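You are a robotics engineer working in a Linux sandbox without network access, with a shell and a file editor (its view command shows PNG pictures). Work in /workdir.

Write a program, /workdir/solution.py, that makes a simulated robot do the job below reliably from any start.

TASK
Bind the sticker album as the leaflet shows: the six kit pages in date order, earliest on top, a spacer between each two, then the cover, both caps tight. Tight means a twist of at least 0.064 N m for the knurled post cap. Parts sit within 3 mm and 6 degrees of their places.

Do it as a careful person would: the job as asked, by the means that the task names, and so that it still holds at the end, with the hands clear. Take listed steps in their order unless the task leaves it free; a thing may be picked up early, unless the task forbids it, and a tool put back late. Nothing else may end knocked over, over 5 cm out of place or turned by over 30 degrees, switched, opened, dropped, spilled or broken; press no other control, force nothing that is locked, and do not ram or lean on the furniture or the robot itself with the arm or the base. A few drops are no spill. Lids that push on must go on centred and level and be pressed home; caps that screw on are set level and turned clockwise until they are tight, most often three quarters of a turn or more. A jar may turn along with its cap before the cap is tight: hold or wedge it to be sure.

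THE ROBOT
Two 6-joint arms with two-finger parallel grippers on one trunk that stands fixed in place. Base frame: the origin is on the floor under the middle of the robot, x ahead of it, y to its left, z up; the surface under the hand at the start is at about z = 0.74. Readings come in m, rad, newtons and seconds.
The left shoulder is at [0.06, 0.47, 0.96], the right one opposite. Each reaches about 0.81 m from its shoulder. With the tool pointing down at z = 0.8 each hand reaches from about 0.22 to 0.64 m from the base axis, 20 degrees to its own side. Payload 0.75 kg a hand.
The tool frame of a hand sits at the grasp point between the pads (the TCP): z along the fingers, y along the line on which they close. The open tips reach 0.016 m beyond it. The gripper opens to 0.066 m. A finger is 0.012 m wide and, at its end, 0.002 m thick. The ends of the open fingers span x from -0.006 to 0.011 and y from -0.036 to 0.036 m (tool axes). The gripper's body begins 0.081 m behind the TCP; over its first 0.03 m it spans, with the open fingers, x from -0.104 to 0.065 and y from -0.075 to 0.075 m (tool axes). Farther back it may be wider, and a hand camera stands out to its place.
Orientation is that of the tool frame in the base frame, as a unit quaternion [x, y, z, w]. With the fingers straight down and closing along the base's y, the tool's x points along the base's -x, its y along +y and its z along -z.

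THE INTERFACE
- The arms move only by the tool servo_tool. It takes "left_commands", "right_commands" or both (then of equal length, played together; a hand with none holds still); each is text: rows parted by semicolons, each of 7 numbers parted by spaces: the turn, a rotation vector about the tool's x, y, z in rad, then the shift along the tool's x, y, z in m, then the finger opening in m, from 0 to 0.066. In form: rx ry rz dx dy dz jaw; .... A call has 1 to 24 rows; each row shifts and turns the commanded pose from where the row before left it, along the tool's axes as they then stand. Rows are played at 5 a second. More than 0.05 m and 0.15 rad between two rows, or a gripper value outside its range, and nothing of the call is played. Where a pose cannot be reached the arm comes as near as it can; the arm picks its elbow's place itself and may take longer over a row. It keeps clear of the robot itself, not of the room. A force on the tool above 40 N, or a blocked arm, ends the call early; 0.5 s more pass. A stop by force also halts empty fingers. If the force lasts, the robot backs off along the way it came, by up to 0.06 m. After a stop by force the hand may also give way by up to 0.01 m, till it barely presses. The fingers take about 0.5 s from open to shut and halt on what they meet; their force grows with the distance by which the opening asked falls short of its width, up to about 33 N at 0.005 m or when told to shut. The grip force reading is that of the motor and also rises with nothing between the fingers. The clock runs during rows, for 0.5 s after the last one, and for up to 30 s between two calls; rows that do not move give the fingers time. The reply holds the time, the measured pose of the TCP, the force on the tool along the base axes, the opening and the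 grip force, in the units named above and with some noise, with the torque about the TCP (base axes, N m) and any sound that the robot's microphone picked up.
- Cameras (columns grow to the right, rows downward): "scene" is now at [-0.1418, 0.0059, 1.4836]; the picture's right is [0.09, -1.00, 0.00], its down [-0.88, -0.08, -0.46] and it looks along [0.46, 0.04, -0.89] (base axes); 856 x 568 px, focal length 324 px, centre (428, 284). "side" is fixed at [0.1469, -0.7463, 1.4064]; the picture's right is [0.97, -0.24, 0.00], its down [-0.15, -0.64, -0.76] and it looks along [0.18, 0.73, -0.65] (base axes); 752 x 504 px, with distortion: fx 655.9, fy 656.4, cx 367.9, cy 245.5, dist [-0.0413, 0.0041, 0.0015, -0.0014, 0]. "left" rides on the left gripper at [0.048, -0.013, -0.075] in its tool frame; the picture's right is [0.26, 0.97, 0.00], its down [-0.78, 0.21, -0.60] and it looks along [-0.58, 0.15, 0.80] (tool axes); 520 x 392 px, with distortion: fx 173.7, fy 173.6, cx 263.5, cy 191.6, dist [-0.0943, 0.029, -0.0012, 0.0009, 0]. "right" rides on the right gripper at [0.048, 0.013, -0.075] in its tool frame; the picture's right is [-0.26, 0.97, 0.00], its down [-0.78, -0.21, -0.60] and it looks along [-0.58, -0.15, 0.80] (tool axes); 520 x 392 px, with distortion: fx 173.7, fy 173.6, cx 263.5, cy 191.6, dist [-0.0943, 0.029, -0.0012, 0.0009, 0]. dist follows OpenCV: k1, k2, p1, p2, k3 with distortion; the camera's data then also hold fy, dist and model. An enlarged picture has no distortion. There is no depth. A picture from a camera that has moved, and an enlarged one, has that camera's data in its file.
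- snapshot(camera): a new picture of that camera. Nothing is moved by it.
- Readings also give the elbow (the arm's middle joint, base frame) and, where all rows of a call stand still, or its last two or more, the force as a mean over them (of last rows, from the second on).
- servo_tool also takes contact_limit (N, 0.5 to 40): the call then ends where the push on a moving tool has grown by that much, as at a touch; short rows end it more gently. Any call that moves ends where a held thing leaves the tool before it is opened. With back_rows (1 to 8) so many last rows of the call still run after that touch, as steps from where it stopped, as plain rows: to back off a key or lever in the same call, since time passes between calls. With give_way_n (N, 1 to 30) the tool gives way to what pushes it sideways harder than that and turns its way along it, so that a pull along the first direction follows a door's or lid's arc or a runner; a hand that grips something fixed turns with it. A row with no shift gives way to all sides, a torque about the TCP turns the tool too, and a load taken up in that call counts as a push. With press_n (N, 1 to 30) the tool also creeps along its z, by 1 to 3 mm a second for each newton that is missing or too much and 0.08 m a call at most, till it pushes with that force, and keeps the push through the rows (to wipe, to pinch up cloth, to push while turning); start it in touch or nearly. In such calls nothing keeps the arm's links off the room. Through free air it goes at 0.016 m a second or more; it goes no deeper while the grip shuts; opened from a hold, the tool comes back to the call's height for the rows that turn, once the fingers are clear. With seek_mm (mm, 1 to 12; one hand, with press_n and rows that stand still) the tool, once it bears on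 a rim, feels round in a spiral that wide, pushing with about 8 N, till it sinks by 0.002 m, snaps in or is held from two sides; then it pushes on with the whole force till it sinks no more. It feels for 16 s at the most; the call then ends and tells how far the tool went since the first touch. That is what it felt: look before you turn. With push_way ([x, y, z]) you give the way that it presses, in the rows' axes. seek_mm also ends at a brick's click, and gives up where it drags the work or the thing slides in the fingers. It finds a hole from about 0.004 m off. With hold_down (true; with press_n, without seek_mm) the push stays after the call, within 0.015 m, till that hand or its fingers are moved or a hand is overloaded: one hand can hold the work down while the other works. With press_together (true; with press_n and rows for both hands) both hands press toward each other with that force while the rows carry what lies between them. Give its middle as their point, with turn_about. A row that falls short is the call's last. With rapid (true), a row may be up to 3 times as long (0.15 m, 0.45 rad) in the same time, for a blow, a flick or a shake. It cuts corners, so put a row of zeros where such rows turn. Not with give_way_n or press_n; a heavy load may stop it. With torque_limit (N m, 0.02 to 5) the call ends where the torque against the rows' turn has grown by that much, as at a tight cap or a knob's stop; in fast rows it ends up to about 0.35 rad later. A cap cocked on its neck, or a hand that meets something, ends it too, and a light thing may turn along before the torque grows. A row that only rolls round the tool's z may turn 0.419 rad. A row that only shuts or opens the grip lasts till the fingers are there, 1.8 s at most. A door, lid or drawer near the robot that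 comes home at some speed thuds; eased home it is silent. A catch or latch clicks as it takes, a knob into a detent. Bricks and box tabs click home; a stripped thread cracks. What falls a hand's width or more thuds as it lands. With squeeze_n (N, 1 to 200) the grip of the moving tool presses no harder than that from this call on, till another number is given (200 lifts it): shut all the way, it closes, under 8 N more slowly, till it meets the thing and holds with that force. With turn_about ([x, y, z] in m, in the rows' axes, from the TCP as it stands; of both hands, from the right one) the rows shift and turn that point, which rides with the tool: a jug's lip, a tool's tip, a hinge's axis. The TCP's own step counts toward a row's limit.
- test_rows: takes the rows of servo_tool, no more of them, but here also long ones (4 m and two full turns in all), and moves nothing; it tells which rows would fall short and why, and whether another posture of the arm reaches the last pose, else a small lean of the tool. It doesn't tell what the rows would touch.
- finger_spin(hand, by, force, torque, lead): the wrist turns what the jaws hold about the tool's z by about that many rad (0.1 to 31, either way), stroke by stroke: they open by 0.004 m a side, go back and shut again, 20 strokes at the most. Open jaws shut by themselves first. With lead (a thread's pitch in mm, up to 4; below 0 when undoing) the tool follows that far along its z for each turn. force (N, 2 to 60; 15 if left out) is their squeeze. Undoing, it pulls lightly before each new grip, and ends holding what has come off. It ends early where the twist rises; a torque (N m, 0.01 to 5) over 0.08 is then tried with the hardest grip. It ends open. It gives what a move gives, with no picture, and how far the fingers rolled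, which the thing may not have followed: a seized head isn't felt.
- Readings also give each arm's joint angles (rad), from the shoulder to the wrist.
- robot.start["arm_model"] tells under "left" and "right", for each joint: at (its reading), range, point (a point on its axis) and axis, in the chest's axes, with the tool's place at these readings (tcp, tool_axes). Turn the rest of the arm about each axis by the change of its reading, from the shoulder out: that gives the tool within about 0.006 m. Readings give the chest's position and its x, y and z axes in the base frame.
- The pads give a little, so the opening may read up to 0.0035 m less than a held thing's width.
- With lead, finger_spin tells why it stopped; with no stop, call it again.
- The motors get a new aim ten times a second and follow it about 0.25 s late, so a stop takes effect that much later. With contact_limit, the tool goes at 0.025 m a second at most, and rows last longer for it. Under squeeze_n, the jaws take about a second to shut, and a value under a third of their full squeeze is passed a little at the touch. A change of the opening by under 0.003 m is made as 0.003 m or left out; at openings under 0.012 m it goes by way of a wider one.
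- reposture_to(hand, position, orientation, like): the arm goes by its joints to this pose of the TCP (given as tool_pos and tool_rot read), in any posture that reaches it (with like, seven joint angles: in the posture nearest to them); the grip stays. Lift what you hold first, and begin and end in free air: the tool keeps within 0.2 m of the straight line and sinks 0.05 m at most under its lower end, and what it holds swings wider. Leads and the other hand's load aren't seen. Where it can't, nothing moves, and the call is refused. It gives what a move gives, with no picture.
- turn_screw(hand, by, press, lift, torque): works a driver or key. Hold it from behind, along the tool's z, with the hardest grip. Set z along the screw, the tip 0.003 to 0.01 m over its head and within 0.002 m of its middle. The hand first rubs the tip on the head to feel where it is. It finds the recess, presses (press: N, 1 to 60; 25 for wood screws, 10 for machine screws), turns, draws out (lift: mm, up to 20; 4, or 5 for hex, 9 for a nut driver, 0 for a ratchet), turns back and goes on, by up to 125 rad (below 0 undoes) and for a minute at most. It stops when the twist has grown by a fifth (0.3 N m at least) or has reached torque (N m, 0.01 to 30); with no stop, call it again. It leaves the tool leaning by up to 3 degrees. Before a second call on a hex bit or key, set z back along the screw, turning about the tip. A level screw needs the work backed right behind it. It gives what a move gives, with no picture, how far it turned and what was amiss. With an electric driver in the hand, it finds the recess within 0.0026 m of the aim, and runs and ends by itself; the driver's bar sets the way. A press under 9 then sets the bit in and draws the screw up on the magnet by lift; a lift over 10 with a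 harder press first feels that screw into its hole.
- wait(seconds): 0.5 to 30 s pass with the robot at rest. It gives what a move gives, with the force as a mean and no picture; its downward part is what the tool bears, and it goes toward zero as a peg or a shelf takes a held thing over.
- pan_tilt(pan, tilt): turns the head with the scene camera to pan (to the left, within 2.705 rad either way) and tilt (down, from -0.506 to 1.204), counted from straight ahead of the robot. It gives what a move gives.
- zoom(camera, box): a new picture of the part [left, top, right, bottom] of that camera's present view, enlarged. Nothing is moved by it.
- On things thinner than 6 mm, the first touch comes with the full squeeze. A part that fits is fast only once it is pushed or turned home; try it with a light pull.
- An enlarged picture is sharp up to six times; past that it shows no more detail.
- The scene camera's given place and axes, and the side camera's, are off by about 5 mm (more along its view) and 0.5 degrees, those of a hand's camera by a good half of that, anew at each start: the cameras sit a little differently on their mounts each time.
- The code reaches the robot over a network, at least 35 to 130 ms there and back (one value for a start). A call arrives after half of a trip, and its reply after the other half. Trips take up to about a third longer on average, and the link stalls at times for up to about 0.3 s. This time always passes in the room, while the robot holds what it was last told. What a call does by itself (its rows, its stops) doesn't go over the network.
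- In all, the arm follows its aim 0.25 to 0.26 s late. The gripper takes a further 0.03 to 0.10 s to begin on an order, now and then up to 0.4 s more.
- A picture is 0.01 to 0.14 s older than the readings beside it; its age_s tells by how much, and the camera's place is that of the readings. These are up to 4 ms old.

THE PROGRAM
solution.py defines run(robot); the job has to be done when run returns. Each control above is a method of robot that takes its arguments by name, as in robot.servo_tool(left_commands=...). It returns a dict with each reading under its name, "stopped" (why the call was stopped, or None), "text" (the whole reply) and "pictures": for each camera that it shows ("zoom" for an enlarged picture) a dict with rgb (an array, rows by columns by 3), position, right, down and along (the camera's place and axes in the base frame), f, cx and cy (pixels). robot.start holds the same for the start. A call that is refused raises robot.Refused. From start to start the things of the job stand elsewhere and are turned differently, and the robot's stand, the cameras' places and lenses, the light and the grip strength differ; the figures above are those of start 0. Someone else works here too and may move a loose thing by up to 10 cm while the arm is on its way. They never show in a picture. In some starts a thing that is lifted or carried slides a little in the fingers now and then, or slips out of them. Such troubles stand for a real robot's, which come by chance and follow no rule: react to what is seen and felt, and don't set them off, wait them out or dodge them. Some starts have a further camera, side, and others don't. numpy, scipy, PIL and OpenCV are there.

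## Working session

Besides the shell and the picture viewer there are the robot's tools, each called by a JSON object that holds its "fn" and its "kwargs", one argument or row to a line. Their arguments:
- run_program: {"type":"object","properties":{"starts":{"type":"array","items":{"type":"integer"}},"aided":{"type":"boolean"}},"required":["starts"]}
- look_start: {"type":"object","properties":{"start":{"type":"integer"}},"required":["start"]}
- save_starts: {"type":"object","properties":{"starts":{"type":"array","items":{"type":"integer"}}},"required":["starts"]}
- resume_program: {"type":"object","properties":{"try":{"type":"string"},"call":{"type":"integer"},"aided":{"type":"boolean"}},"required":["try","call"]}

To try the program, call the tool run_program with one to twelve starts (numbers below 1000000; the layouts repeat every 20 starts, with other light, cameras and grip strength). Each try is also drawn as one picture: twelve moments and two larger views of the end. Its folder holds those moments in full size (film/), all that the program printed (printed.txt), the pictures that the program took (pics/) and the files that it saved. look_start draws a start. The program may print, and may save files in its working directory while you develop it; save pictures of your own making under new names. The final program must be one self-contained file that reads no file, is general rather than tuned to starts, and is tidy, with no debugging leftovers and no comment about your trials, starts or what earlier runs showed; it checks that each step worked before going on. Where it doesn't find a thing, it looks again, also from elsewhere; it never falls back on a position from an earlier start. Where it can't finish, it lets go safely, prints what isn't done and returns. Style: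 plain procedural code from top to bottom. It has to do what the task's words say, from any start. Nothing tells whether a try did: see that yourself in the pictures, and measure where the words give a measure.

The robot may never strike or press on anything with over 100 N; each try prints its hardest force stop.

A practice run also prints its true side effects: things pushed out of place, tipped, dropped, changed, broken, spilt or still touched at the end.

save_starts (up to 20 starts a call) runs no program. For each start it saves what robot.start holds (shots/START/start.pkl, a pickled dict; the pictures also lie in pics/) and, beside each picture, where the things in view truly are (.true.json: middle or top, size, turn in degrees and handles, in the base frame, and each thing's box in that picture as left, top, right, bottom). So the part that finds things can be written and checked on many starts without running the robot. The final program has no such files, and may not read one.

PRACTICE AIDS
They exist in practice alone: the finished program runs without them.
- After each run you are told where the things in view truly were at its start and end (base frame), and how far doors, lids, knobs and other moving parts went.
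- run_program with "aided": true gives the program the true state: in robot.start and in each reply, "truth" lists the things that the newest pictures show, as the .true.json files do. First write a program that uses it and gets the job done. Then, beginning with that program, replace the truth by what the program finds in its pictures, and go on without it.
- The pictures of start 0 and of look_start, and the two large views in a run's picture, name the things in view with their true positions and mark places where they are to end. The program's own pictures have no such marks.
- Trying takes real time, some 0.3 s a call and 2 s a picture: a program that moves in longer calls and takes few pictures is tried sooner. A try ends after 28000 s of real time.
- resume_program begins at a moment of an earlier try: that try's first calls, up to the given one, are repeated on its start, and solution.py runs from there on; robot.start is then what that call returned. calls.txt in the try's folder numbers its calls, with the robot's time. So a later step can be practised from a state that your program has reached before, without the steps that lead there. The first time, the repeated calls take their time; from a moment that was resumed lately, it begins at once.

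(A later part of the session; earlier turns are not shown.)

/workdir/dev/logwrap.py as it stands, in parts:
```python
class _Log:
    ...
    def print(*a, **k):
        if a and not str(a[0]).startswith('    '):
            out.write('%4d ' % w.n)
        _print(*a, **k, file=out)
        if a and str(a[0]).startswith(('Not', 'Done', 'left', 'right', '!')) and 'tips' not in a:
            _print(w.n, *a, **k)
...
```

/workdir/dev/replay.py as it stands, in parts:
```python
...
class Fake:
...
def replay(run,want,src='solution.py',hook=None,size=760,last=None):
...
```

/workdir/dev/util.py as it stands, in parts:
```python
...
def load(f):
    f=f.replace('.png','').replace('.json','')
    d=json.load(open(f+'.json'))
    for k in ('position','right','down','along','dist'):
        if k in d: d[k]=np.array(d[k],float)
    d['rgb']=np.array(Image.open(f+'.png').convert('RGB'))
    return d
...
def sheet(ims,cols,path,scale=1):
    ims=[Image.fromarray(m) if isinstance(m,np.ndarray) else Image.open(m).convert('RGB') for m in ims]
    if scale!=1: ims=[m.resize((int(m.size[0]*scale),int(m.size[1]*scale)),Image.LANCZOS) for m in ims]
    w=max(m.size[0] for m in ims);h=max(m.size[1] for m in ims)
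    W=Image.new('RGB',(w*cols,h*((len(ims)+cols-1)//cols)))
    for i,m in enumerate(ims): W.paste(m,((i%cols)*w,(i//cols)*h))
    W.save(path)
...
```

```bash
cd /workdir; cat dev/e_hand.py dev/f_plan.py
```

```text
# ---------------------------------------------------------------- the hand cameras

def finger_edges(width):
    """The outline of both fingertips in the tips frame: end, far inner edge and near outer edge."""
    rows = []
    for side in (-1, 1):
        near, far = (np.array([x, side * width / 2 / MM, 0]) for x in (5.07, -5.07))
        for start, way, into in ((near, far - near, (0, 0, -1)), (far, 14 * np.array([-0.351, side * 0.098, -1]), (1, 0, 0)),
                                 (near + (0, side * 1.6, 0), 8 * np.array([0.197, side * 0.448, -1]), (-1, 0, 0))):
            rows += [np.r_[(start + way * share) * MM, way * 0.1 * MM, into, WOOD_EDGE] for share in (0.25, 0.5, 0.75)]
    return np.array(rows)


def find_fingertips(job, arm):
    """Measure where the fingertips lie before the hand's camera, whose mount is known only roughly."""
    for opening in (0.045, 0.030, 0.056):
        set_jaw(job, arm, opening)
        edges = finger_edges(arm["width"])
        guess = inv(arm["mount"]) @ arm["tips"]
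        view = zoom(job, arm["name"], apply(guess, corners((-0.022, 0.016, -0.012 - opening / 2, 0.012 + opening / 2), -0.004)))
        fits = [fit_edges([view], edges, guess @ flat(x, y, 0), [0.004] * 3 + [0.3 * DEG] * 3, (0.004, 0.002, 0.001), guess)
                for x in (0, -0.003, 0.003) for y in (0, -0.003, 0.003)]
        T, _, _, fitted = max(fits, key=lambda fit: fit[3].sum())
        print(arm["name"], "tips", fitted.sum(), (arm["mount"] @ T)[:3, 3] / MM, rotvec(arm["mount"] @ T) / DEG)
        if fitted.mean() > 0.75:
            arm["tips"] = arm["mount"] @ T
            return
    raise Unfinished("the %s fingertips were not seen" % arm["name"])


def lying(job):
    """(name, pose) of all that lies on the board."""
    return [("back", job["back"]), *job["bound"].items(), *job["parts"].items()]


def board_colours(job):
    """Points scattered over the board and round it, and the colours that they should have."""
    spots = np.random.default_rng(0).uniform((-0.19, -0.39, 0), (0.19, 0.39, 0), (14000, 3))
    on_mat = (abs(spots[:, :2]) < MAT_HALF).all(1)
    points, colours = apply(job["board"], spots), np.where(on_mat[:, None], MAT, WOOD).astype(np.float32)
    for name, T in lying(job):
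        local = apply(inv(T), points) / MM
        colour = paint(name, local[:, 0], local[:, 1])
        painted = ~np.isnan(colour[:, 0])
        colours[painted], points[painted, 2] = colour[painted], T[2, 3] + OUTLINE[kind_of(name)][4] * MM
    return points, colours


def look(job, arm):
    """Take a picture with the hand's camera and learn from the board in it where the hand truly is.

    Gives the picture and the camera's true pose.
    """
    view = job["wide"][arm["name"]] = snapshot(job, arm["name"])
    arm["read"] = view["read"] @ inv(arm["mount"])
    camera = true_tool(arm) @ arm["mount"]
    pivot = pose(tips_of(arm)[:3, 3])
    blockers = [(kind_of(name), T) for name, T in lying(job)]
    if arm["held"]:
        blockers.append((kind_of(arm["held"]), tips_of(arm) @ arm["grip"]))
    edges = np.vstack([moved_edges(job["board"], EDGES["grid"]), moved_edges(job["back"], EDGES["stops"])]
                      + [moved_edges(T, EDGES[kind_of(name)]) for name, T in job["parts"].items()
                         if kind_of(name) in EDGES and abs(T[2, 3] - MAT_Z - RISER) < 1e-4])
    edges = moved_edges(inv(pivot), edges[~hidden(edges[:, :3], camera[:3, 3], blockers)])
    for search in (False, True) if arm["known"] else (True,):
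        T = inv(camera) @ pivot
        if search:
            points, colours = board_colours(job)
            near = np.random.default_rng(1).random(len(points)) < (0.15 / np.linalg.norm(points - camera[:3, 3], axis=1)) ** 2
            use = near & in_picture(view, project(view, apply(inv(camera), points)), -20) & ~hidden(points, camera[:3, 3], blockers)
            T, _ = search_colours(view, apply(inv(pivot), points[use][:1500]), colours[use][:1500], T,
                                  np.array([0.007] * 3 + [3 * DEG] * 3))
        T, doubt, shown, fitted = fit_edges([view], edges, T, [0.005] * 3 + [2 * DEG] * 3, (0.004, 0.002, 0.0012))
        seen = pivot @ inv(T)
        print("  look", arm["name"], search, [(int((shown & (edges[:, 9] == k)).sum()), int((fitted & (edges[:, 9] == k)).sum())) for k in range(3)],
              "moved", (gap(seen @ inv(arm["mount"]) @ arm["tips"], tips_of(arm)) / ([MM] * 3 + [DEG] * 3)).round(1),
              "sd", (np.sqrt(np.diag(doubt)) / ([MM] * 3 + [DEG] * 3)).round(2))
        if fitted.sum() > 40 and fitted.sum() > 0.2 * shown.sum():
            learn_error(arm, seen @ inv(arm["mount"]), 4 * doubt + np.diag([0.1 * MM] * 3 + [0.03 * DEG] * 3) ** 2)
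            return view, true_tool(arm) @ arm["mount"]
    return view, None


def fit_near(views, camera, name, T, spread, pivot=0.0):
    """Pose of a part that lies or is held about at T, seen from close by, and the share of its edges that fit.

    The spread is that of shifts along the part's axes and of turns about the point at x = pivot.
    """
    kind, offset = kind_of(name), flat(pivot, 0, 0)
    guess = inv(camera) @ T @ offset
    if kind == "spacer":
        edges, reaches = EDGES["shaded spacer"], (0.0012, 0.0008, 0.0005)
        starts = [guess @ pose((x * MM, y * MM, 0), (0, tilt * DEG, 0)) for x in np.arange(-6, 7, 1.5)
                  for y, tilt in (((0, 0), (-2, 0), (2, 0)) if spread[1] > MM else ((0, 0), (0, -10), (0, 10)))]
    else:
        edges, reaches = EDGES[kind], (0.002, 0.001, 0.0007)
        x0, x1, y0, y1, top = OUTLINE[kind]
        spots = np.random.default_rng(0).uniform((x0, y0, top), (x1, y1, top), (1000, 3))
        colours = paint(name, spots[:, 0], spots[:, 1])
        painted = ~np.isnan(colours[:, 0])
        starts = [guess, search_colours(views[0], apply(inv(offset), spots[painted] * MM), colours[painted], guess, np.array(spread), 10)[0]]
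    fits = [fit_edges(views[-1:] if kind == "spacer" else views, moved_edges(inv(offset), edges), start, spread, reaches, guess) for start in starts]
    U, _, shown, fitted = max(fits, key=lambda fit: fit[3].sum())
    return camera @ U @ inv(offset), fitted.sum() / max(shown.sum(), 0.4 * len(edges))

# ---------------------------------------------------------------- what each arm can reach

GRIPPER = np.array([[x, y, z] for x in np.linspace(-0.104, 0.065, 9) for y in np.linspace(-0.075, 0.075, 7)
                    for z in (-0.097, -0.127)] + [[x, 0, z] for x in (-0.04, 0.04) for z in (-0.16, -0.2, -0.24)])
GRIP_PLACES = {"spacer": (0, -3), "page": (-70, -85, -100, -115), "cover": (-65, -80, -95, -110)}


def strain(job, arm, tips):
    """For each of a stack of poses: zero if easy, growing toward the limits of reach and room, infinite beyond."""
    wrist = tips @ inv(arm["tips"]) @ (0, 0, -0.1997, 1)
    distance = np.linalg.norm(wrist[:, :3] - arm["error"][12:15] - arm["points"][1], axis=1)
    points = GRIPPER @ np.swapaxes(tips[:, :3, :3], 1, 2) + tips[:, None, :3, 3]
    x, y, z = np.moveaxis(apply(inv(job["back"]), points), -1, 0)
    album = max([T[2, 3] - MAT_Z for T in job["bound"].values()], default=0)
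    board = z - np.where(inside(OUTLINE["back"], x / MM, y / MM, 10), album, 0.006)
    platform = np.maximum(points[..., 0] - 0.18, points[..., 2] - 0.835)
    leaflet = 0.87 * (0.066 + 0.565 * z - x)
    room = np.minimum(board, np.minimum(platform, leaflet)).min(1)
    cost = (np.maximum(distance - 0.56, 0) / 0.02) ** 2 + (np.maximum(0.03 - room, 0) / 0.015) ** 2
    turned = tips[:, 1, 1] < -0.1
    return np.where((distance < WRIST_REACH) & (room > 0.008) & ~turned, cost, np.inf)


def grips(name):
    """Ways to take a part: the fingertips' poses in its frame, and how awkward each is."""
    places = GRIP_PLACES[kind_of(name)]
    choices = [(x, pitch) for x in places for pitch in range(0, 49, 3)]
    return (np.array([pose((x * MM, 0, 0), leaning(0, pitch * DEG)) for x, pitch in choices]),
            np.array([((pitch - 10) / 15) ** 2 + ((x - places[0]) / (4 if places[0] == 0 else 30)) ** 2 for x, pitch in choices]))


def grip_strain(job, arm, T, poses):
    return np.maximum(strain(job, arm, T @ poses), strain(job, arm, raised(T, 0.035) @ poses))


def faces(name, T):
    """The poses that stand for the same placing of a part."""
    return sorted([T, T @ flat(0, 0, 0, np.pi)], key=lambda U: -U[0, 0]) if kind_of(name) == "spacer" else [T]


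def resting_places(job, name):
    """Where a part can wait for the other hand, with room for the fingers beside it: (cost, pose)."""
    x0, x1, y0, y1, _ = OUTLINE[kind_of(name)]
    outline = np.array([[x, y, 0] for x in np.linspace(x0 - 5, x1 + 5, 2 + (x1 - x0) // 12)
                        for y in np.linspace(y0 - 13, y1 + 13, 8)]) * MM
    middle = flat(-(x0 + x1) / 2 * MM, 0, 0)
    spots = np.array([job["board"] @ flat(x, y, 0, yaw * DEG) @ middle for x in np.arange(-0.14, -0.04, 0.005)
                      for y in np.arange(-0.2, 0.2, 0.005) for yaw in (0, -20, 20, -45, 45)])
    others = [thing for thing in lying(job) if thing[0] != name]
    points = outline @ np.swapaxes(spots[:, :3, :3], 1, 2) + spots[:, None, :3, 3]
    spots = spots[~(covered(job, points, 0.001, others + job["risers"]) | (points[..., 0] < 0.195)).any(1)]
    places = [(11, T) for T in spots[::1 + len(spots) // 300]]
    for first, T in job["risers"]:
        T = faces(first, T)[0]
        if kind_of(first) == kind_of(name) and not covered(job, apply(T, outline), 0.0, others).any():
            places.append((7, T))
    if kind_of(name) != "spacer":
        spacers = [T[:3, 3] for other, T in others if kind_of(other) == "spacer" and abs(T[2, 3] - MAT_Z - RISER) < MM]
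        places += [(8, flat(*(a + b) / 2 + (0, 0, 0.003), np.arctan2(*(b - a)[1::-1])) @ middle)
                   for a in spacers for b in spacers if 0.07 < np.linalg.norm(b - a) < 0.1]
    return places


def plan_carry(job, names, goal):
    """Choose among these parts, the arms and the grips: (name, arm, its pose, grip, where to).

    A part that no arm can bring straight to its goal goes first to a place on the mat from which one can.
    """
    poses, awkward = grips(names[0])
    arms = job["arms"]
    starts = [(name, k, T, awkward + grip_strain(job, arm, T, poses))
              for name in names for T in faces(name, job["parts"][name]) for k, arm in enumerate(arms)]
    ends = [grip_strain(job, arm, goal, poses) for arm in arms]
    options = [((cost + ends[k]).min(), name, k, T, poses[(cost + ends[k]).argmin()], goal) for name, k, T, cost in starts]
    if min(option[0] for option in options) > 7:
        for detour, place in resting_places(job, names[0]):
            there = [grip_strain(job, arm, place, poses) for arm in arms]
            onward = detour + min((awkward + a + b).min() for a, b in zip(there, ends))
            options += [(onward + (cost + there[k]).min(), name, k, T, poses[(cost + there[k]).argmin()], place)
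                        for name, k, T, cost in starts]
    cost, name, k, T, grip, target = min(options, key=lambda option: option[0])
    if cost == np.inf:
        raise Unfinished("the %s lies out of reach" % names[0])
    print("PLAN", name, arms[k]["name"], "cost %.1f" % cost, "x %.0f pitch %.0f" % (grip[0, 3] / MM, np.arccos(-grip[2, 2]) / DEG),
          "direct" if target is goal else ((inv(job["board"]) @ target)[:3, 3].round(3), round(yaw_of(target) / DEG)))
    return name, arms[k], T, grip, target
```

```bash
cd /workdir; cat dev/g_stack.py dev/main.py dev/logwrap.py dev/build.sh dev/exp6.py
```

```text
# ---------------------------------------------------------------- pages, spacers and cover

SQUEEZE = 14
CARRY_Z = MAT_Z + POST_TOP + 0.022
TIP_CORNERS = np.array([[-0.005, 0, 0], [0.005, 0, 0]])
UNITS = np.array([MM] * 3 + [DEG] * 3)


def lowest_tip(tips):
    return apply(tips, TIP_CORNERS)[:, 2].min()


def held_pose(arm):
    return tips_of(arm) @ arm["grip"]


def rise(job, arm, z=CARRY_Z):
    here = tips_of(arm)
    if here[2, 3] < z - 0.005:
        move(job, arm, at_height(here, z), step=0.015)


def go_over(job, arm, tips):
    """Clear the way, and bring the open hand over a pose, at a height that passes all on the board."""
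    for other in job["arms"]:
        if other is not arm:
            park(job, other)
    rise(job, arm)
    arm["jaw"] = OPEN
    move(job, arm, at_height(tips, CARRY_Z + (0.015 if arm["known"] else 0.035)))


def sure_look(job, arm):
    """Look; if the board isn't made out, look again from higher up."""
    for _ in range(3):
        view, camera = look(job, arm)
        if camera is not None:
            return view, camera
        move(job, arm, raised(tips_of(arm), 0.02))
    raise Unfinished("the %s hand's camera does not find the board" % arm["name"])


def close_views(job, arm, name, T):
    """The last picture of the hand's camera and, for a part with little on it to see, an enlarged one."""
    views = [job["wide"][arm["name"]]]
    if name not in PAGES:
        box = (-0.016, 0.016, -0.036, 0.036) if kind_of(name) == "spacer" else (-0.065, 0.012, -0.034, 0.034)
        views.append(zoom(job, arm["name"], apply(inv(true_tool(arm) @ arm["mount"]) @ T, corners(box, 0.003))))
    return views


def find_lying(job, arm, name, T, spread):
    """The pose of a part that should lie about at T, seen with the hand's camera, or None."""
    _, camera = sure_look(job, arm)
    U, share = fit_near(close_views(job, arm, name, T), camera, name, T, spread, (inv(T) @ tips_of(arm))[0, 3] * (name in PAGES))
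    print("  lying", name, "%.2f" % share, (gap(U, T) / UNITS).round(1))
    return U if share > 0.6 else None


def check_grip(job, arm):
    """Look, and see how the held part sits in the fingers. Gives how it has shifted, or None if it isn't seen there."""
    look(job, arm)
    name, T = arm["held"], held_pose(arm)
    U, share = fit_near(close_views(job, arm, name, T), true_tool(arm) @ arm["mount"], name, T,
                        (0.004, 0.0003, 0.002, 2 * DEG, 6 * DEG, 0.7 * DEG), inv(arm["grip"])[0, 3])
    print("  grip %.2f" % share, (gap(U, T) / UNITS).round(1))
    if share < 0.55:
        return None
    arm["grip"] = inv(tips_of(arm)) @ U
    return gap(U, T)


def let_go(job, arm):
    arm["held"] = None
    set_jaw(job, arm, OPEN)
    rise(job, arm)


def sink(job, arm, tips, step=0.004, slack=0.001):
    """Go down to a pose, and on for as long as friction keeps the hand above it."""
    stop = move(job, arm, tips, step=step)
    extra = 0.0
    for _ in range(3):
        short = tips_of(arm)[2, 3] - tips[2, 3]
        if stop or short < slack or arm["force"][2] > 7:
            break
        extra += short
        stop = move(job, arm, raised(tips, -extra), step=0.01)
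    print("  sunk", (gap(tips_of(arm), tips) / UNITS).round(1), "extra %.1f" % (extra / MM), arm["force"])
    return stop


def grip_pose(name, T, grip):
    """The fingertips' pose on a lying part: a little below its underside, or else on the mat."""
    tips = T @ grip
    return raised(tips, max(tips[2, 3] - 0.004, MAT_Z + 0.0003) - lowest_tip(tips))


def take(job, arm, name, T, grip):
    """Pick a part up by its side edges. False if it wasn't there or didn't come up."""
    go_over(job, arm, T @ grip)
    sure_look(job, arm)
    for attempt in range(5):
        tips = T @ grip
        stop = settle(job, arm, raised(tips, tips[2, 3] + (0.013 if attempt == 0 else 0.009) - lowest_tip(tips)))
        T = None if stop else find_lying(job, arm, name, T, (0.004, 0.004, 0.003, 2 * DEG, 2 * DEG, 3 * DEG))
        if T is None:
            break
        if tilt_of(T) < 3 * DEG:
            T = flat(*T[:2, 3], (T @ grip)[2, 3], yaw_of(T))
        miss = gap(tips_of(arm), T @ grip)
        print("  over", (miss / UNITS).round(1))
        if np.linalg.norm(miss[:2]) < 0.002 and abs(miss[5]) < 1.5 * DEG:
            break
    else:
        T = None
    if T is None:
        rise(job, arm)
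        return False
    tips = grip_pose(name, T, grip)
    sink(job, arm, tips)
    set_jaw(job, arm, 0.0, squeeze_n=SQUEEZE)
    width = 2 * OUTLINE[kind_of(name)][3] * MM
    print("  width %.1f" % (arm["width"] / MM))
    if abs(arm["width"] - width + 0.001) > 0.003:
        let_go(job, arm)
        return False
    seen = inv(tips_of(arm)) @ T
    arm["held"], arm["grip"] = name, pose(seen[:3, 3] * (1, 0, 1), (0, rotvec(seen[:3, :3] @ DOWN)[1], 0)) @ pose(turn=DOWN)
    del job["parts"][name]
    if move(job, arm, raised(tips_of(arm), 0.016), step=0.008) or check_grip(job, arm) is None:
        sink(job, arm, raised(tips, 0.002))
        let_go(job, arm)
        return False
    return True


def lowest_point(name):
    return -0.003 if name == "cover" else 0.0


def line_up(job, arm, offset=np.eye(4)):
    """Bring the held part's holes to just over the posts."""
    over = raised(job["back"], POST_TOP + 0.002 - lowest_point(arm["held"])) @ offset
    if settle(job, arm, raised(over, 0.008) @ inv(arm["grip"]), trust=1.0):
        return False
    if check_grip(job, arm) is None:
        return False
    for attempt in range(14):
        if settle(job, arm, over @ inv(arm["grip"]), trust=0.7 if attempt < 2 else 0.5):
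            return False
        for looked in (False, True):
            miss = gap(held_pose(arm), over)
            error = np.hypot(abs(miss[0]) + HOLE_Y * abs(miss[5]), miss[1])
            print("  lined", looked, (miss / UNITS).round(1))
            if error > 0.0006 + 0.00005 * attempt or abs(miss[2]) > 0.0015:
                break
            if looked:
                return True
            look(job, arm)
    return False


def thread(job, arm, goal):
    """Put the held part on the posts, lower it and let go."""
    name = arm["held"]
    here = held_pose(arm)
    over = at_height(job["back"], CARRY_Z + 0.004)
    if move(job, arm, at_height(here, over[2, 3]) @ inv(arm["grip"]), over @ inv(arm["grip"])):
        return False
    sure_look(job, arm)
    for _ in range(4):
        if not line_up(job, arm):
            return False
        entered = raised(job["back"], max(POST_TOP - 0.005, 0) - lowest_point(name))
        if move(job, arm, entered @ inv(arm["grip"]), step=0.003):
            return False
        print("  entered", (gap(held_pose(arm), entered) / UNITS).round(1), arm["force"])
        shift = check_grip(job, arm)
        if shift is not None and abs(shift[4]) < 3 * DEG and held_pose(arm)[2, 3] < entered[2, 3] + 0.003:
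            break
        move(job, arm, raised(tips_of(arm), 0.015), step=0.008)
    else:
        return False
    tips = goal @ inv(arm["grip"])
    tips = raised(tips, max(goal[2, 3] + 0.002 - lowest_tip(tips), 0.002))
    if tips[2, 3] < tips_of(arm)[2, 3]:
        move(job, arm, tips, step=0.004)
    print("  lowered", (gap(tips_of(arm), tips) / UNITS).round(1), arm["force"])
    let_go(job, arm)
    return True


def set_down(job, arm, place):
    """Lay the held part on the mat."""
    name = arm["held"]
    tips = place @ inv(arm["grip"])
    move(job, arm, at_height(tips_of(arm), CARRY_Z), at_height(tips, CARRY_Z))
    check_grip(job, arm)
    tips = place @ inv(arm["grip"])
    tips = raised(tips, max(MAT_Z + 0.0015 - lowest_tip(tips), 0.001))
    settle(job, arm, raised(tips, 0.012))
    look(job, arm)
    settle(job, arm, raised(tips, 0.006))
    sink(job, arm, tips, slack=0.0015)
    here = held_pose(arm)
    let_go(job, arm)
    return flat(*here[:2, 3], place[2, 3], yaw_of(here))


def bind(job, wanted, goal):
    """Bring one part to its place on the posts, starting afresh from a look at the board when a step fails."""
    for _ in range(10):
        names = [name for name in job["parts"] if name.split()[0] == wanted]
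        if not names:
            survey(job)
            continue
        name, arm, T, grip, target = plan_carry(job, names, goal)
        if not take(job, arm, name, T, grip):
            survey(job)
        elif target is not goal:
            T = set_down(job, arm, target)
            job["parts"][name] = T
        elif thread(job, arm, goal):
            if find_lying(job, arm, name, goal, (0.001, 0.001, 0.001, 1 * DEG, 1 * DEG, 1 * DEG)) is None:
                raise Unfinished("not seated")
            job["bound"][name if wanted != "spacer" else "spacer bound %d" % len(job["bound"])] = goal
            return
        else:
            raise Unfinished("threading failed")
    raise Unfinished("the %s could not be put on the posts" % wanted)


def stack(job):
    """The pages from the latest to the earliest with a spacer between each two, then the cover."""
    steps = []
    for number, name in enumerate(sorted(PAGES, key=lambda name: PAGES[name][0], reverse=True)):
        steps += [(name, 3 + 4 * number), ("spacer", 4 + 4 * number)]
    for name, level in steps[:-1] + [("cover", 3 + 4 * len(PAGES))]:
        bind(job, name, raised(job["back"], level * MM))


def run(robot):
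    np.set_printoptions(suppress=True, precision=2, linewidth=200)
    start = robot.start
    job = {"robot": robot, "arms": [make_arm(start, name) for name in ("left", "right")], "bound": {}, "parts": {}, "risers": [],
           "wide": {name: view_of(start["pictures"][name]) for name in ("left", "right")}}
    try:
        for arm in job["arms"]:
            park(job, arm)
            find_fingertips(job, arm)
        survey(job, find_board(job))
        stack(job)
    except Unfinished as trouble:
        print("Not done:", trouble)


class _Log:
    def __init__(s, robot):
        s.r = robot; s.start = robot.start; s.Refused = robot.Refused; s.log = []; s.n = 0; s.t = 0
    def __getattr__(s, name):
        f = getattr(s.r, name)
        def g(**kw):
            s.n += 1
            r = f(**kw)
            s.t = r.get('time', s.t)
            s.log.append((s.n, name, kw, {k: v for k, v in r.items() if k != 'pictures'}))
            return r
        return g
    def save(s):
        import pickle
        pickle.dump(({k: v for k, v in s.start.items() if k != 'pictures'}, s.log), open('log.pkl', 'wb'))


_run, _print = run, print


def run(robot):
    global print
    import traceback
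    w = _Log(robot)
    out = open('debug.txt', 'w')
    def print(*a, **k):
        if a and not str(a[0]).startswith('    '):
            out.write('%4d ' % w.n)
        _print(*a, **k, file=out)
        if a and str(a[0]).startswith(('Not', 'Done', 'left', 'right', '!')) and 'tips' not in a:
            _print(w.n, *a, **k)
    try:
        _run(w)
    except Exception:
        _print(traceback.format_exc()[-700:])
    finally:
        out.close()
        w.save()
#!/bin/bash
# usage: build.sh main_file [nolog]
cd /workdir
cat dev/a_geom.py dev/b_vis.py dev/c_arm.py dev/d_look.py $(ls dev/[e-h]_*.py 2>/dev/null) $1 > solution.py
[ -z "$2" ] && cat dev/logwrap.py >> solution.py
python3 -m py_compile solution.py && wc -l solution.py


def run(robot):
    np.set_printoptions(suppress=True, precision=2, linewidth=200)
    start = robot.start
    job = {"robot": robot, "arms": [make_arm(start, name) for name in ("left", "right")], "bound": {}, "parts": {}, "risers": [],
           "wide": {name: view_of(start["pictures"][name]) for name in ("left", "right")}}
    for arm in job["arms"]:
        park(job, arm)
        find_fingertips(job, arm)
    survey(job, find_board(job))
    for names, squeeze in ((["purple"], 14), (["blue"], 33), ([n for n in job["parts"] if "spacer" in n], 20)):
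        global SQUEEZE
        SQUEEZE = squeeze
        goal = raised(job["back"], 0.003 + 0.004 * len(job["bound"]))
        name, arm, T, grip, target = plan_carry(job, names, goal)
        take(job, arm, name, T, grip)
        print("depth", (arm["grip"][:3, 3] / MM).round(1), (inv(arm["grip"])[:3, 3] / MM).round(1))
        over = at_height(job["back"], CARRY_Z + 0.004)
        move(job, arm, at_height(held_pose(arm), over[2, 3]) @ inv(arm["grip"]), over @ inv(arm["grip"]))
        sure_look(job, arm)
        for dx, dy in ((0, 0), (1, 0), (-1, 0), (0, 1), (0, -1), (0, 0), (1.6, 0), (0, 1.6)):
            off = flat(dx * MM, dy * MM, 0)
            if not line_up(job, arm, off):
                print("no line up"); break
            a = gap(held_pose(arm), job["back"]) / UNITS
            entered = raised(job["back"], POST_TOP - 0.005) @ off
            move(job, arm, entered @ inv(arm["grip"]), step=0.003)
            b = gap(held_pose(arm), job["back"]) / UNITS
            f = arm["force"]
            shift = check_grip(job, arm)
            c = gap(held_pose(arm), job["back"]) / UNITS
            print("RES", name, squeeze, (dx, dy), "hover", a[:3].round(1), "hand", b[:3].round(1), "part", c[:3].round(1), "pivot", None if shift is None else (shift / UNITS)[3:5].round(1), f)
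            move(job, arm, raised(tips_of(arm), 0.015), step=0.008)
        if thread(job, arm, goal):
            job["bound"][name] = goal
        else:
            break
```

View /workdir/start0/pics/000_scene.png

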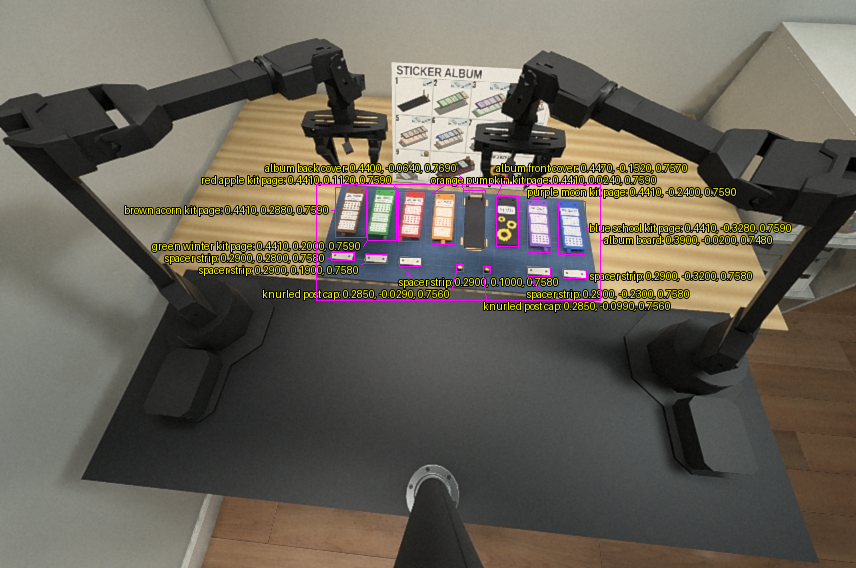

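```bash
cd /workdir; grep -h RES runs/012_start*/debug.txt; ls runs/012_start6 runs/012_start6/pics | head -30; cat dev/pic.py dev/replay.py dev/util.py
```

```text
  29 RES purple 14 (0, 0) hover [-0.   0.4 41.5] hand [-0.2  0.8 34.4] part [-0.4  0.6 34.7] pivot [-0. -0.] [-0.3  1.2  0.3]
  39 RES purple 14 (1, 0) hover [ 1.1  0.1 42. ] hand [ 0.5  0.7 34.2] part [ 0.5  0.7 42.1] pivot [-0.3 -5.9] [-0.1 -0.5  3. ]
  46 RES purple 14 (-1, 0) hover [-0.5  0.3 42.1] hand [-0.5  0.7 34.8] part [-0.8  0.6 34.8] pivot [ 0. -0.] [0.2 0.4 0. ]
  59 RES purple 14 (0, 1) hover [-0.8  1.1 41.2] hand [-0.1  1.2 35.4] part [-0.   1.2 42.7] pivot [-0.3 -5.5] [-2.4 -0.9  2.4]
  66 RES purple 14 (0, -1) hover [ 0.4 -0.9 43. ] hand [-1.  -1.4 33.9] part [-0.8 -1.6 34.3] pivot [ 0. -0.] [-1.2 -1.8  1.3]
  78 RES purple 14 (0, 0) hover [ 0.3 -0.4 41.8] hand [ 0.8 -0.1 37.2] part [ 0.8 -0.3 42.3] pivot [-0.1 -3.7] [0.1 0.1 3.1]
  89 RES purple 14 (1.6, 0) hover [ 1.9 -0.  41.6] hand [ 2.5  0.6 37.8] part [ 2.7  0.6 43. ] pivot [-0.3 -3.9] [1.6 1.5 2.6]
  29 RES purple 14 (0, 0) hover [ 0.   0.2 41.1] hand [-0.6  0.4 34.8] part [-0.8  0.6 35.1] pivot [ 0. -0.] [2.  1.9 1.2]
  43 RES purple 14 (1, 0) hover [ 1.2  0.  42.6] hand [ 1.4  0.9 34. ] part [ 1.   0.9 34.6] pivot [-0.  -0.1] [0.7 0.6 2.2]
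  57 RES purple 14 (-1, 0) hover [-1.5  0.1 41.8] hand [-0.7  0.5 36.6] part [-1.   0.6 39.7] pivot [-0.1 -2. ] [1.1 1.1 2.2]
  69 RES purple 14 (0, 1) hover [ 0.2  1.6 42.7] hand [ 0.1  1.3 36. ] part [-0.4  1.7 40.4] pivot [ 0.1 -3.4] [1.4 0.5 2.8]
  78 RES purple 14 (0, -1) hover [-0.2 -0.4 41.2] hand [-0.1 -0.6 35.4] part [-0.5 -0.5 35.5] pivot [-0. -0.] [0.7 0.4 2. ]
  91 RES purple 14 (0, 0) hover [-0.4  0.1 41.6] hand [-0.3  0.3 36. ] part [-0.4  0.6 39.4] pivot [ 0.  -2.4] [1.5 0.  1.7]
 103 RES purple 14 (1.6, 0) hover [ 1.8  0.4 42.1] hand [ 1.8  0.2 35.2] part [ 1.4  0.4 40.5] pivot [ 0.2 -4.1] [-0.3 -0.3  1.5]
 113 RES purple 14 (0, 1.6) hover [-0.1  1.7 42.2] hand [-0.6  1.8 36.1] part [-0.6  2.3 40.2] pivot [ 0.1 -2.9] [-3.9 -2.3  1.7]
 149 RES blue 33 (0, 0) hover [-0.4 -0.5 42.3] hand [ 0.3 -0.9 35.9] part [-0.1 -0.7 35.9] pivot [-0.  0.] [1.4 1.1 1.4]
 164 RES blue 33 (1, 0) hover [ 0.9  0.4 42.3] hand [-0.4 -0.5 35.9] part [-0.7 -0.6 35.9] pivot [-0.  0.] [0.9 0.8 1.7]
 171 RES blue 33 (-1, 0) hover [-1.1  0.3 42.2] hand [-0.8  0.  36. ] part [-1.2  0.3 36.1] pivot [ 0. -0.] [2.1 1.7 1.9]
 187 RES blue 33 (0, 1) hover [-0.1  0.4 42.4] hand [-0.8  0.3 35.2] part [-1.   0.6 35.2] pivot [-0.  -0.2] [ 0.6 -0.3  1.2]
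 205 RES blue 33 (0, -1) hover [-0.1 -0.7 42.2] hand [-0.4 -1.1 34.1] part [-0.6 -0.9 34.5] pivot [ 0. -0.] [0.5 1.  1.7]
 216 RES blue 33 (0, 0) hover [-0.6  0.4 42.6] hand [ 0.1  0.9 37.4] part [-0.2  1.  42.7] pivot [ 0.4 -3.7] [ 1.2 -0.5  3.6]
 227 RES blue 33 (1.6, 0) hover [ 1.4  0.1 42. ] hand [ 1.9 -0.3 37.4] part [ 1.5  0.2 42.8] pivot [ 0.1 -4.2] [ 0.3 -0.8  3.4]
 239 RES blue 33 (0, 1.6) hover [ 0.3  2.  42.3] hand [ 0.6  2.1 38.4] part [ 0.4  2.3 42.7] pivot [ 0.1 -2.9] [1.6 0.4 2.9]
runs/012_start6:
calls.txt
debug.txt
film
film.png
log.pkl
pics
printed.txt
solution.py

runs/012_start6/pics:
000_left.json
000_left.png
000_right.json
000_right.png
000_scene.json
000_scene.png
000_side.json
000_side.png
005_zoom.json
005_zoom.png
009_zoom.json
009_zoom.png
012_scene.json
012_scene.png
013_zoom.json
013_zoom.png
014_zoom.json
014_zoom.png
018_right.json
"""pic.py RUN calls(comma) [scale]: the pictures taken at these calls"""
import sys; sys.path.insert(0,'/workdir/dev'); import replay,util
F=replay.Fake(sys.argv[1]); cs=[int(x) for x in sys.argv[2].split(',')]
fs=[F.files[min(k for k in F.files if k>=c)] for c in cs]; print([f.split('/')[-1] for f in fs])
util.sheet(fs,min(len(fs),3),'tmp/a.png',float(sys.argv[3]) if len(sys.argv)>3 else 1)
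"""replay.py RUN pics(comma) [source]: feed a logged run to the code; draw the last fit on the given pictures."""
import sys,pickle,glob,os,io,contextlib; sys.path.insert(0,'/workdir/dev'); os.chdir('/workdir')
import util, numpy as np, cv2
class End(BaseException): pass
class Fake:
    class Refused(Exception): pass
    def __init__(s,run,last=10**9):
        s.start,L=pickle.load(open(f'runs/{run}/log.pkl','rb')); s.L=[e for e in L if e[1]!='note']; s.i=0; s.last=last
        s.start['pictures']={n:util.load(f'runs/{run}/pics/000_{n}.png') for n in ('left','right','scene')}
        fs=util.piclist(run); s.files={}
        for e in s.L:
            if e[1] in('snapshot','zoom') and fs: s.files[e[0]]=fs.pop(0)
        s.num=0
    def note(s,*a): pass
    def __getattr__(s,name):
        def g(**kw):
            j=s.i
            while j<len(s.L) and s.L[j][1]!=name: j+=1
            if j>=len(s.L): raise End()
            if j!=s.i: print('!! skipped',j-s.i,'calls to reach',name)
            e=s.L[j]; s.i=j+1; r=dict(e[3]); r['pictures']={}
            if e[0] in s.files:
                f=s.files[e[0]]; s.num=int(os.path.basename(f).split('_')[0])
                if s.num>s.last: raise End()
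                p=util.load(f); p['num']=s.num; r['pictures']={'zoom' if name=='zoom' else kw['camera']:p}
            return r
        return g
def load_code(src):
    text=open(src).read().split('\n\nclass _Log:')[0]; G={}; exec(compile(text,src,'exec'),G); return G
def replay(run,want,src='solution.py',hook=None,size=760,last=None):
    G=load_code(src); draws={}
    view_of,fit_edges=G['view_of'],G['fit_edges']
    def vo(p): v=view_of(p); v['num']=p.get('num',0); return v
    def fe(views,edges,T,*a,**k):
        out=fit_edges(views,edges,T,*a,**k)
        for v in views:
            if v.get('num') in want:
                k=size/v['rgb'].shape[1]
                if v['num'] not in draws: draws[v['num']]=cv2.resize(v['rgb'].astype(np.uint8),None,fx=k,fy=k,interpolation=cv2.INTER_CUBIC); cv2.putText(draws[v['num']],str(v['num']),(5,20),0,.7,(255,255,0),2)
                im=draws[v['num']]
                for e,s,f in zip(edges,out[2],out[3]):
                    if s:
                        a,b=((G['project'](v,G['apply'](out[0],[e[:3]-e[3:6],e[:3]+e[3:6]]))+.5)*k*16-8).round().astype(int)
                        if abs(np.r_[a,b]).max()<40000: cv2.line(im,tuple(a),tuple(b),(0,255,0) if f else (255,0,0),1,cv2.LINE_AA,4)
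        return out
    G['view_of'],G['fit_edges']=vo,fe
    if hook: hook(G)
    try: G['run'](Fake(run,last or (max(want) if want else 10**9)))
    except End: pass
    return draws
if __name__=='__main__':
    want=[int(x) for x in sys.argv[2].split(',')] if len(sys.argv)>2 and sys.argv[2]!='-' else []
    d=replay(sys.argv[1],want,*sys.argv[3:4])
    if d: util.sheet([d[k] for k in want if k in d],2,'tmp/a.png')
import json, numpy as np, cv2, glob, pickle
from PIL import Image
from scipy.spatial.transform import Rotation as Rot
def load(f):
    f=f.replace('.png','').replace('.json','')
    d=json.load(open(f+'.json'))
    for k in ('position','right','down','along','dist'):
        if k in d: d[k]=np.array(d[k],float)
    d['rgb']=np.array(Image.open(f+'.png').convert('RGB'))
    return d
def camR(p): 
    R=np.array([p['right'],p['down'],p['along']]).T
    u,s,vt=np.linalg.svd(R); return u@vt
def proj(p,X,R=None,t=None):
    R=camR(p) if R is None else R; t=p['position'] if t is None else t
    c=(np.asarray(X,float)-t)@R
    x,y=c[...,0]/c[...,2],c[...,1]/c[...,2]
    if 'dist' in p:
        k1,k2,p1,p2,k3=p['dist']; r=x*x+y*y; g=1+r*(k1+r*(k2+r*k3))
        x,y=x*g+2*p1*x*y+p2*(r+2*x*x), y*g+p1*(r+2*y*y)+2*p2*x*y
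    return np.stack([p['f']*x+p['cx'],p.get('fy',p['f'])*y+p['cy']],-1)
def ortho(p,x0,x1,y0,y1,z,res,R=None,t=None):
    xs=np.arange(x1,x0,-res); ys=np.arange(y1,y0,-res)
    X=np.stack(np.broadcast_arrays(xs[:,None],ys[None,:],z),-1)
    uv=proj(p,X,R,t).astype(np.float32)-0.5
    return cv2.remap(p['rgb'],uv[...,0],uv[...,1],cv2.INTER_LINEAR)
def sheet(ims,cols,path,scale=1):
    ims=[Image.fromarray(m) if isinstance(m,np.ndarray) else Image.open(m).convert('RGB') for m in ims]
    if scale!=1: ims=[m.resize((int(m.size[0]*scale),int(m.size[1]*scale)),Image.LANCZOS) for m in ims]
    w=max(m.size[0] for m in ims);h=max(m.size[1] for m in ims)
    W=Image.new('RGB',(w*cols,h*((len(ims)+cols-1)//cols)))
    for i,m in enumerate(ims): W.paste(m,((i%cols)*w,(i//cols)*h))
    W.save(path)
def grid(im,x1,y1,res,x0,y0,step=0.01):
    im=im.copy()
    for x in np.arange(np.ceil(x0/step)*step,x1,step):
        r=int((x1-x)/res); cv2.line(im,(0,r),(8,r),(255,255,0)); cv2.putText(im,'%d'%round(x*1000),(10,r+4),0,0.35,(255,255,0))
    for y in np.arange(np.ceil(y0/step)*step,y1,step):
        c=int((y1-y)/res); cv2.line(im,(c,0),(c,8),(255,255,0)); cv2.putText(im,'%d'%round(y*1000),(c-12,20),0,0.35,(255,255,0))
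    return im
def piclist(run): return [f for f in sorted(glob.glob(f'runs/{run}/pics/*.png'),key=lambda f:int(f.split('/')[-1].split('_')[0])) if not f.split('/')[-1].startswith('000')]
```

```bash
cd /workdir; python3 - <<'E'
import sys; sys.path.insert(0,'dev'); import replay,util,cv2,numpy as np
ims=[]
for run,cs in (('012_start10',(29,39,59)),('012_start6',(29,57,216))):
    F=replay.Fake(run)
    for c in cs:
        f=F.files[min(k for k in F.files if k>=c-0)]
        im=util.load(f)['rgb']; print(f,im.shape)
        ims.append(cv2.resize(im[40:240,130:400],None,fx=2,fy=2,interpolation=cv2.INTER_CUBIC))
util.sheet(ims,3,'tmp/a.png')
E
```

```text
runs/012_start10/pics/034_right.png (392, 520, 3)
runs/012_start10/pics/046_right.png (392, 520, 3)
runs/012_start10/pics/070_right.png (392, 520, 3)
runs/012_start6/pics/035_right.png (392, 520, 3)
runs/012_start6/pics/069_right.png (392, 520, 3)
runs/012_start6/pics/250_right.png (392, 520, 3)
```

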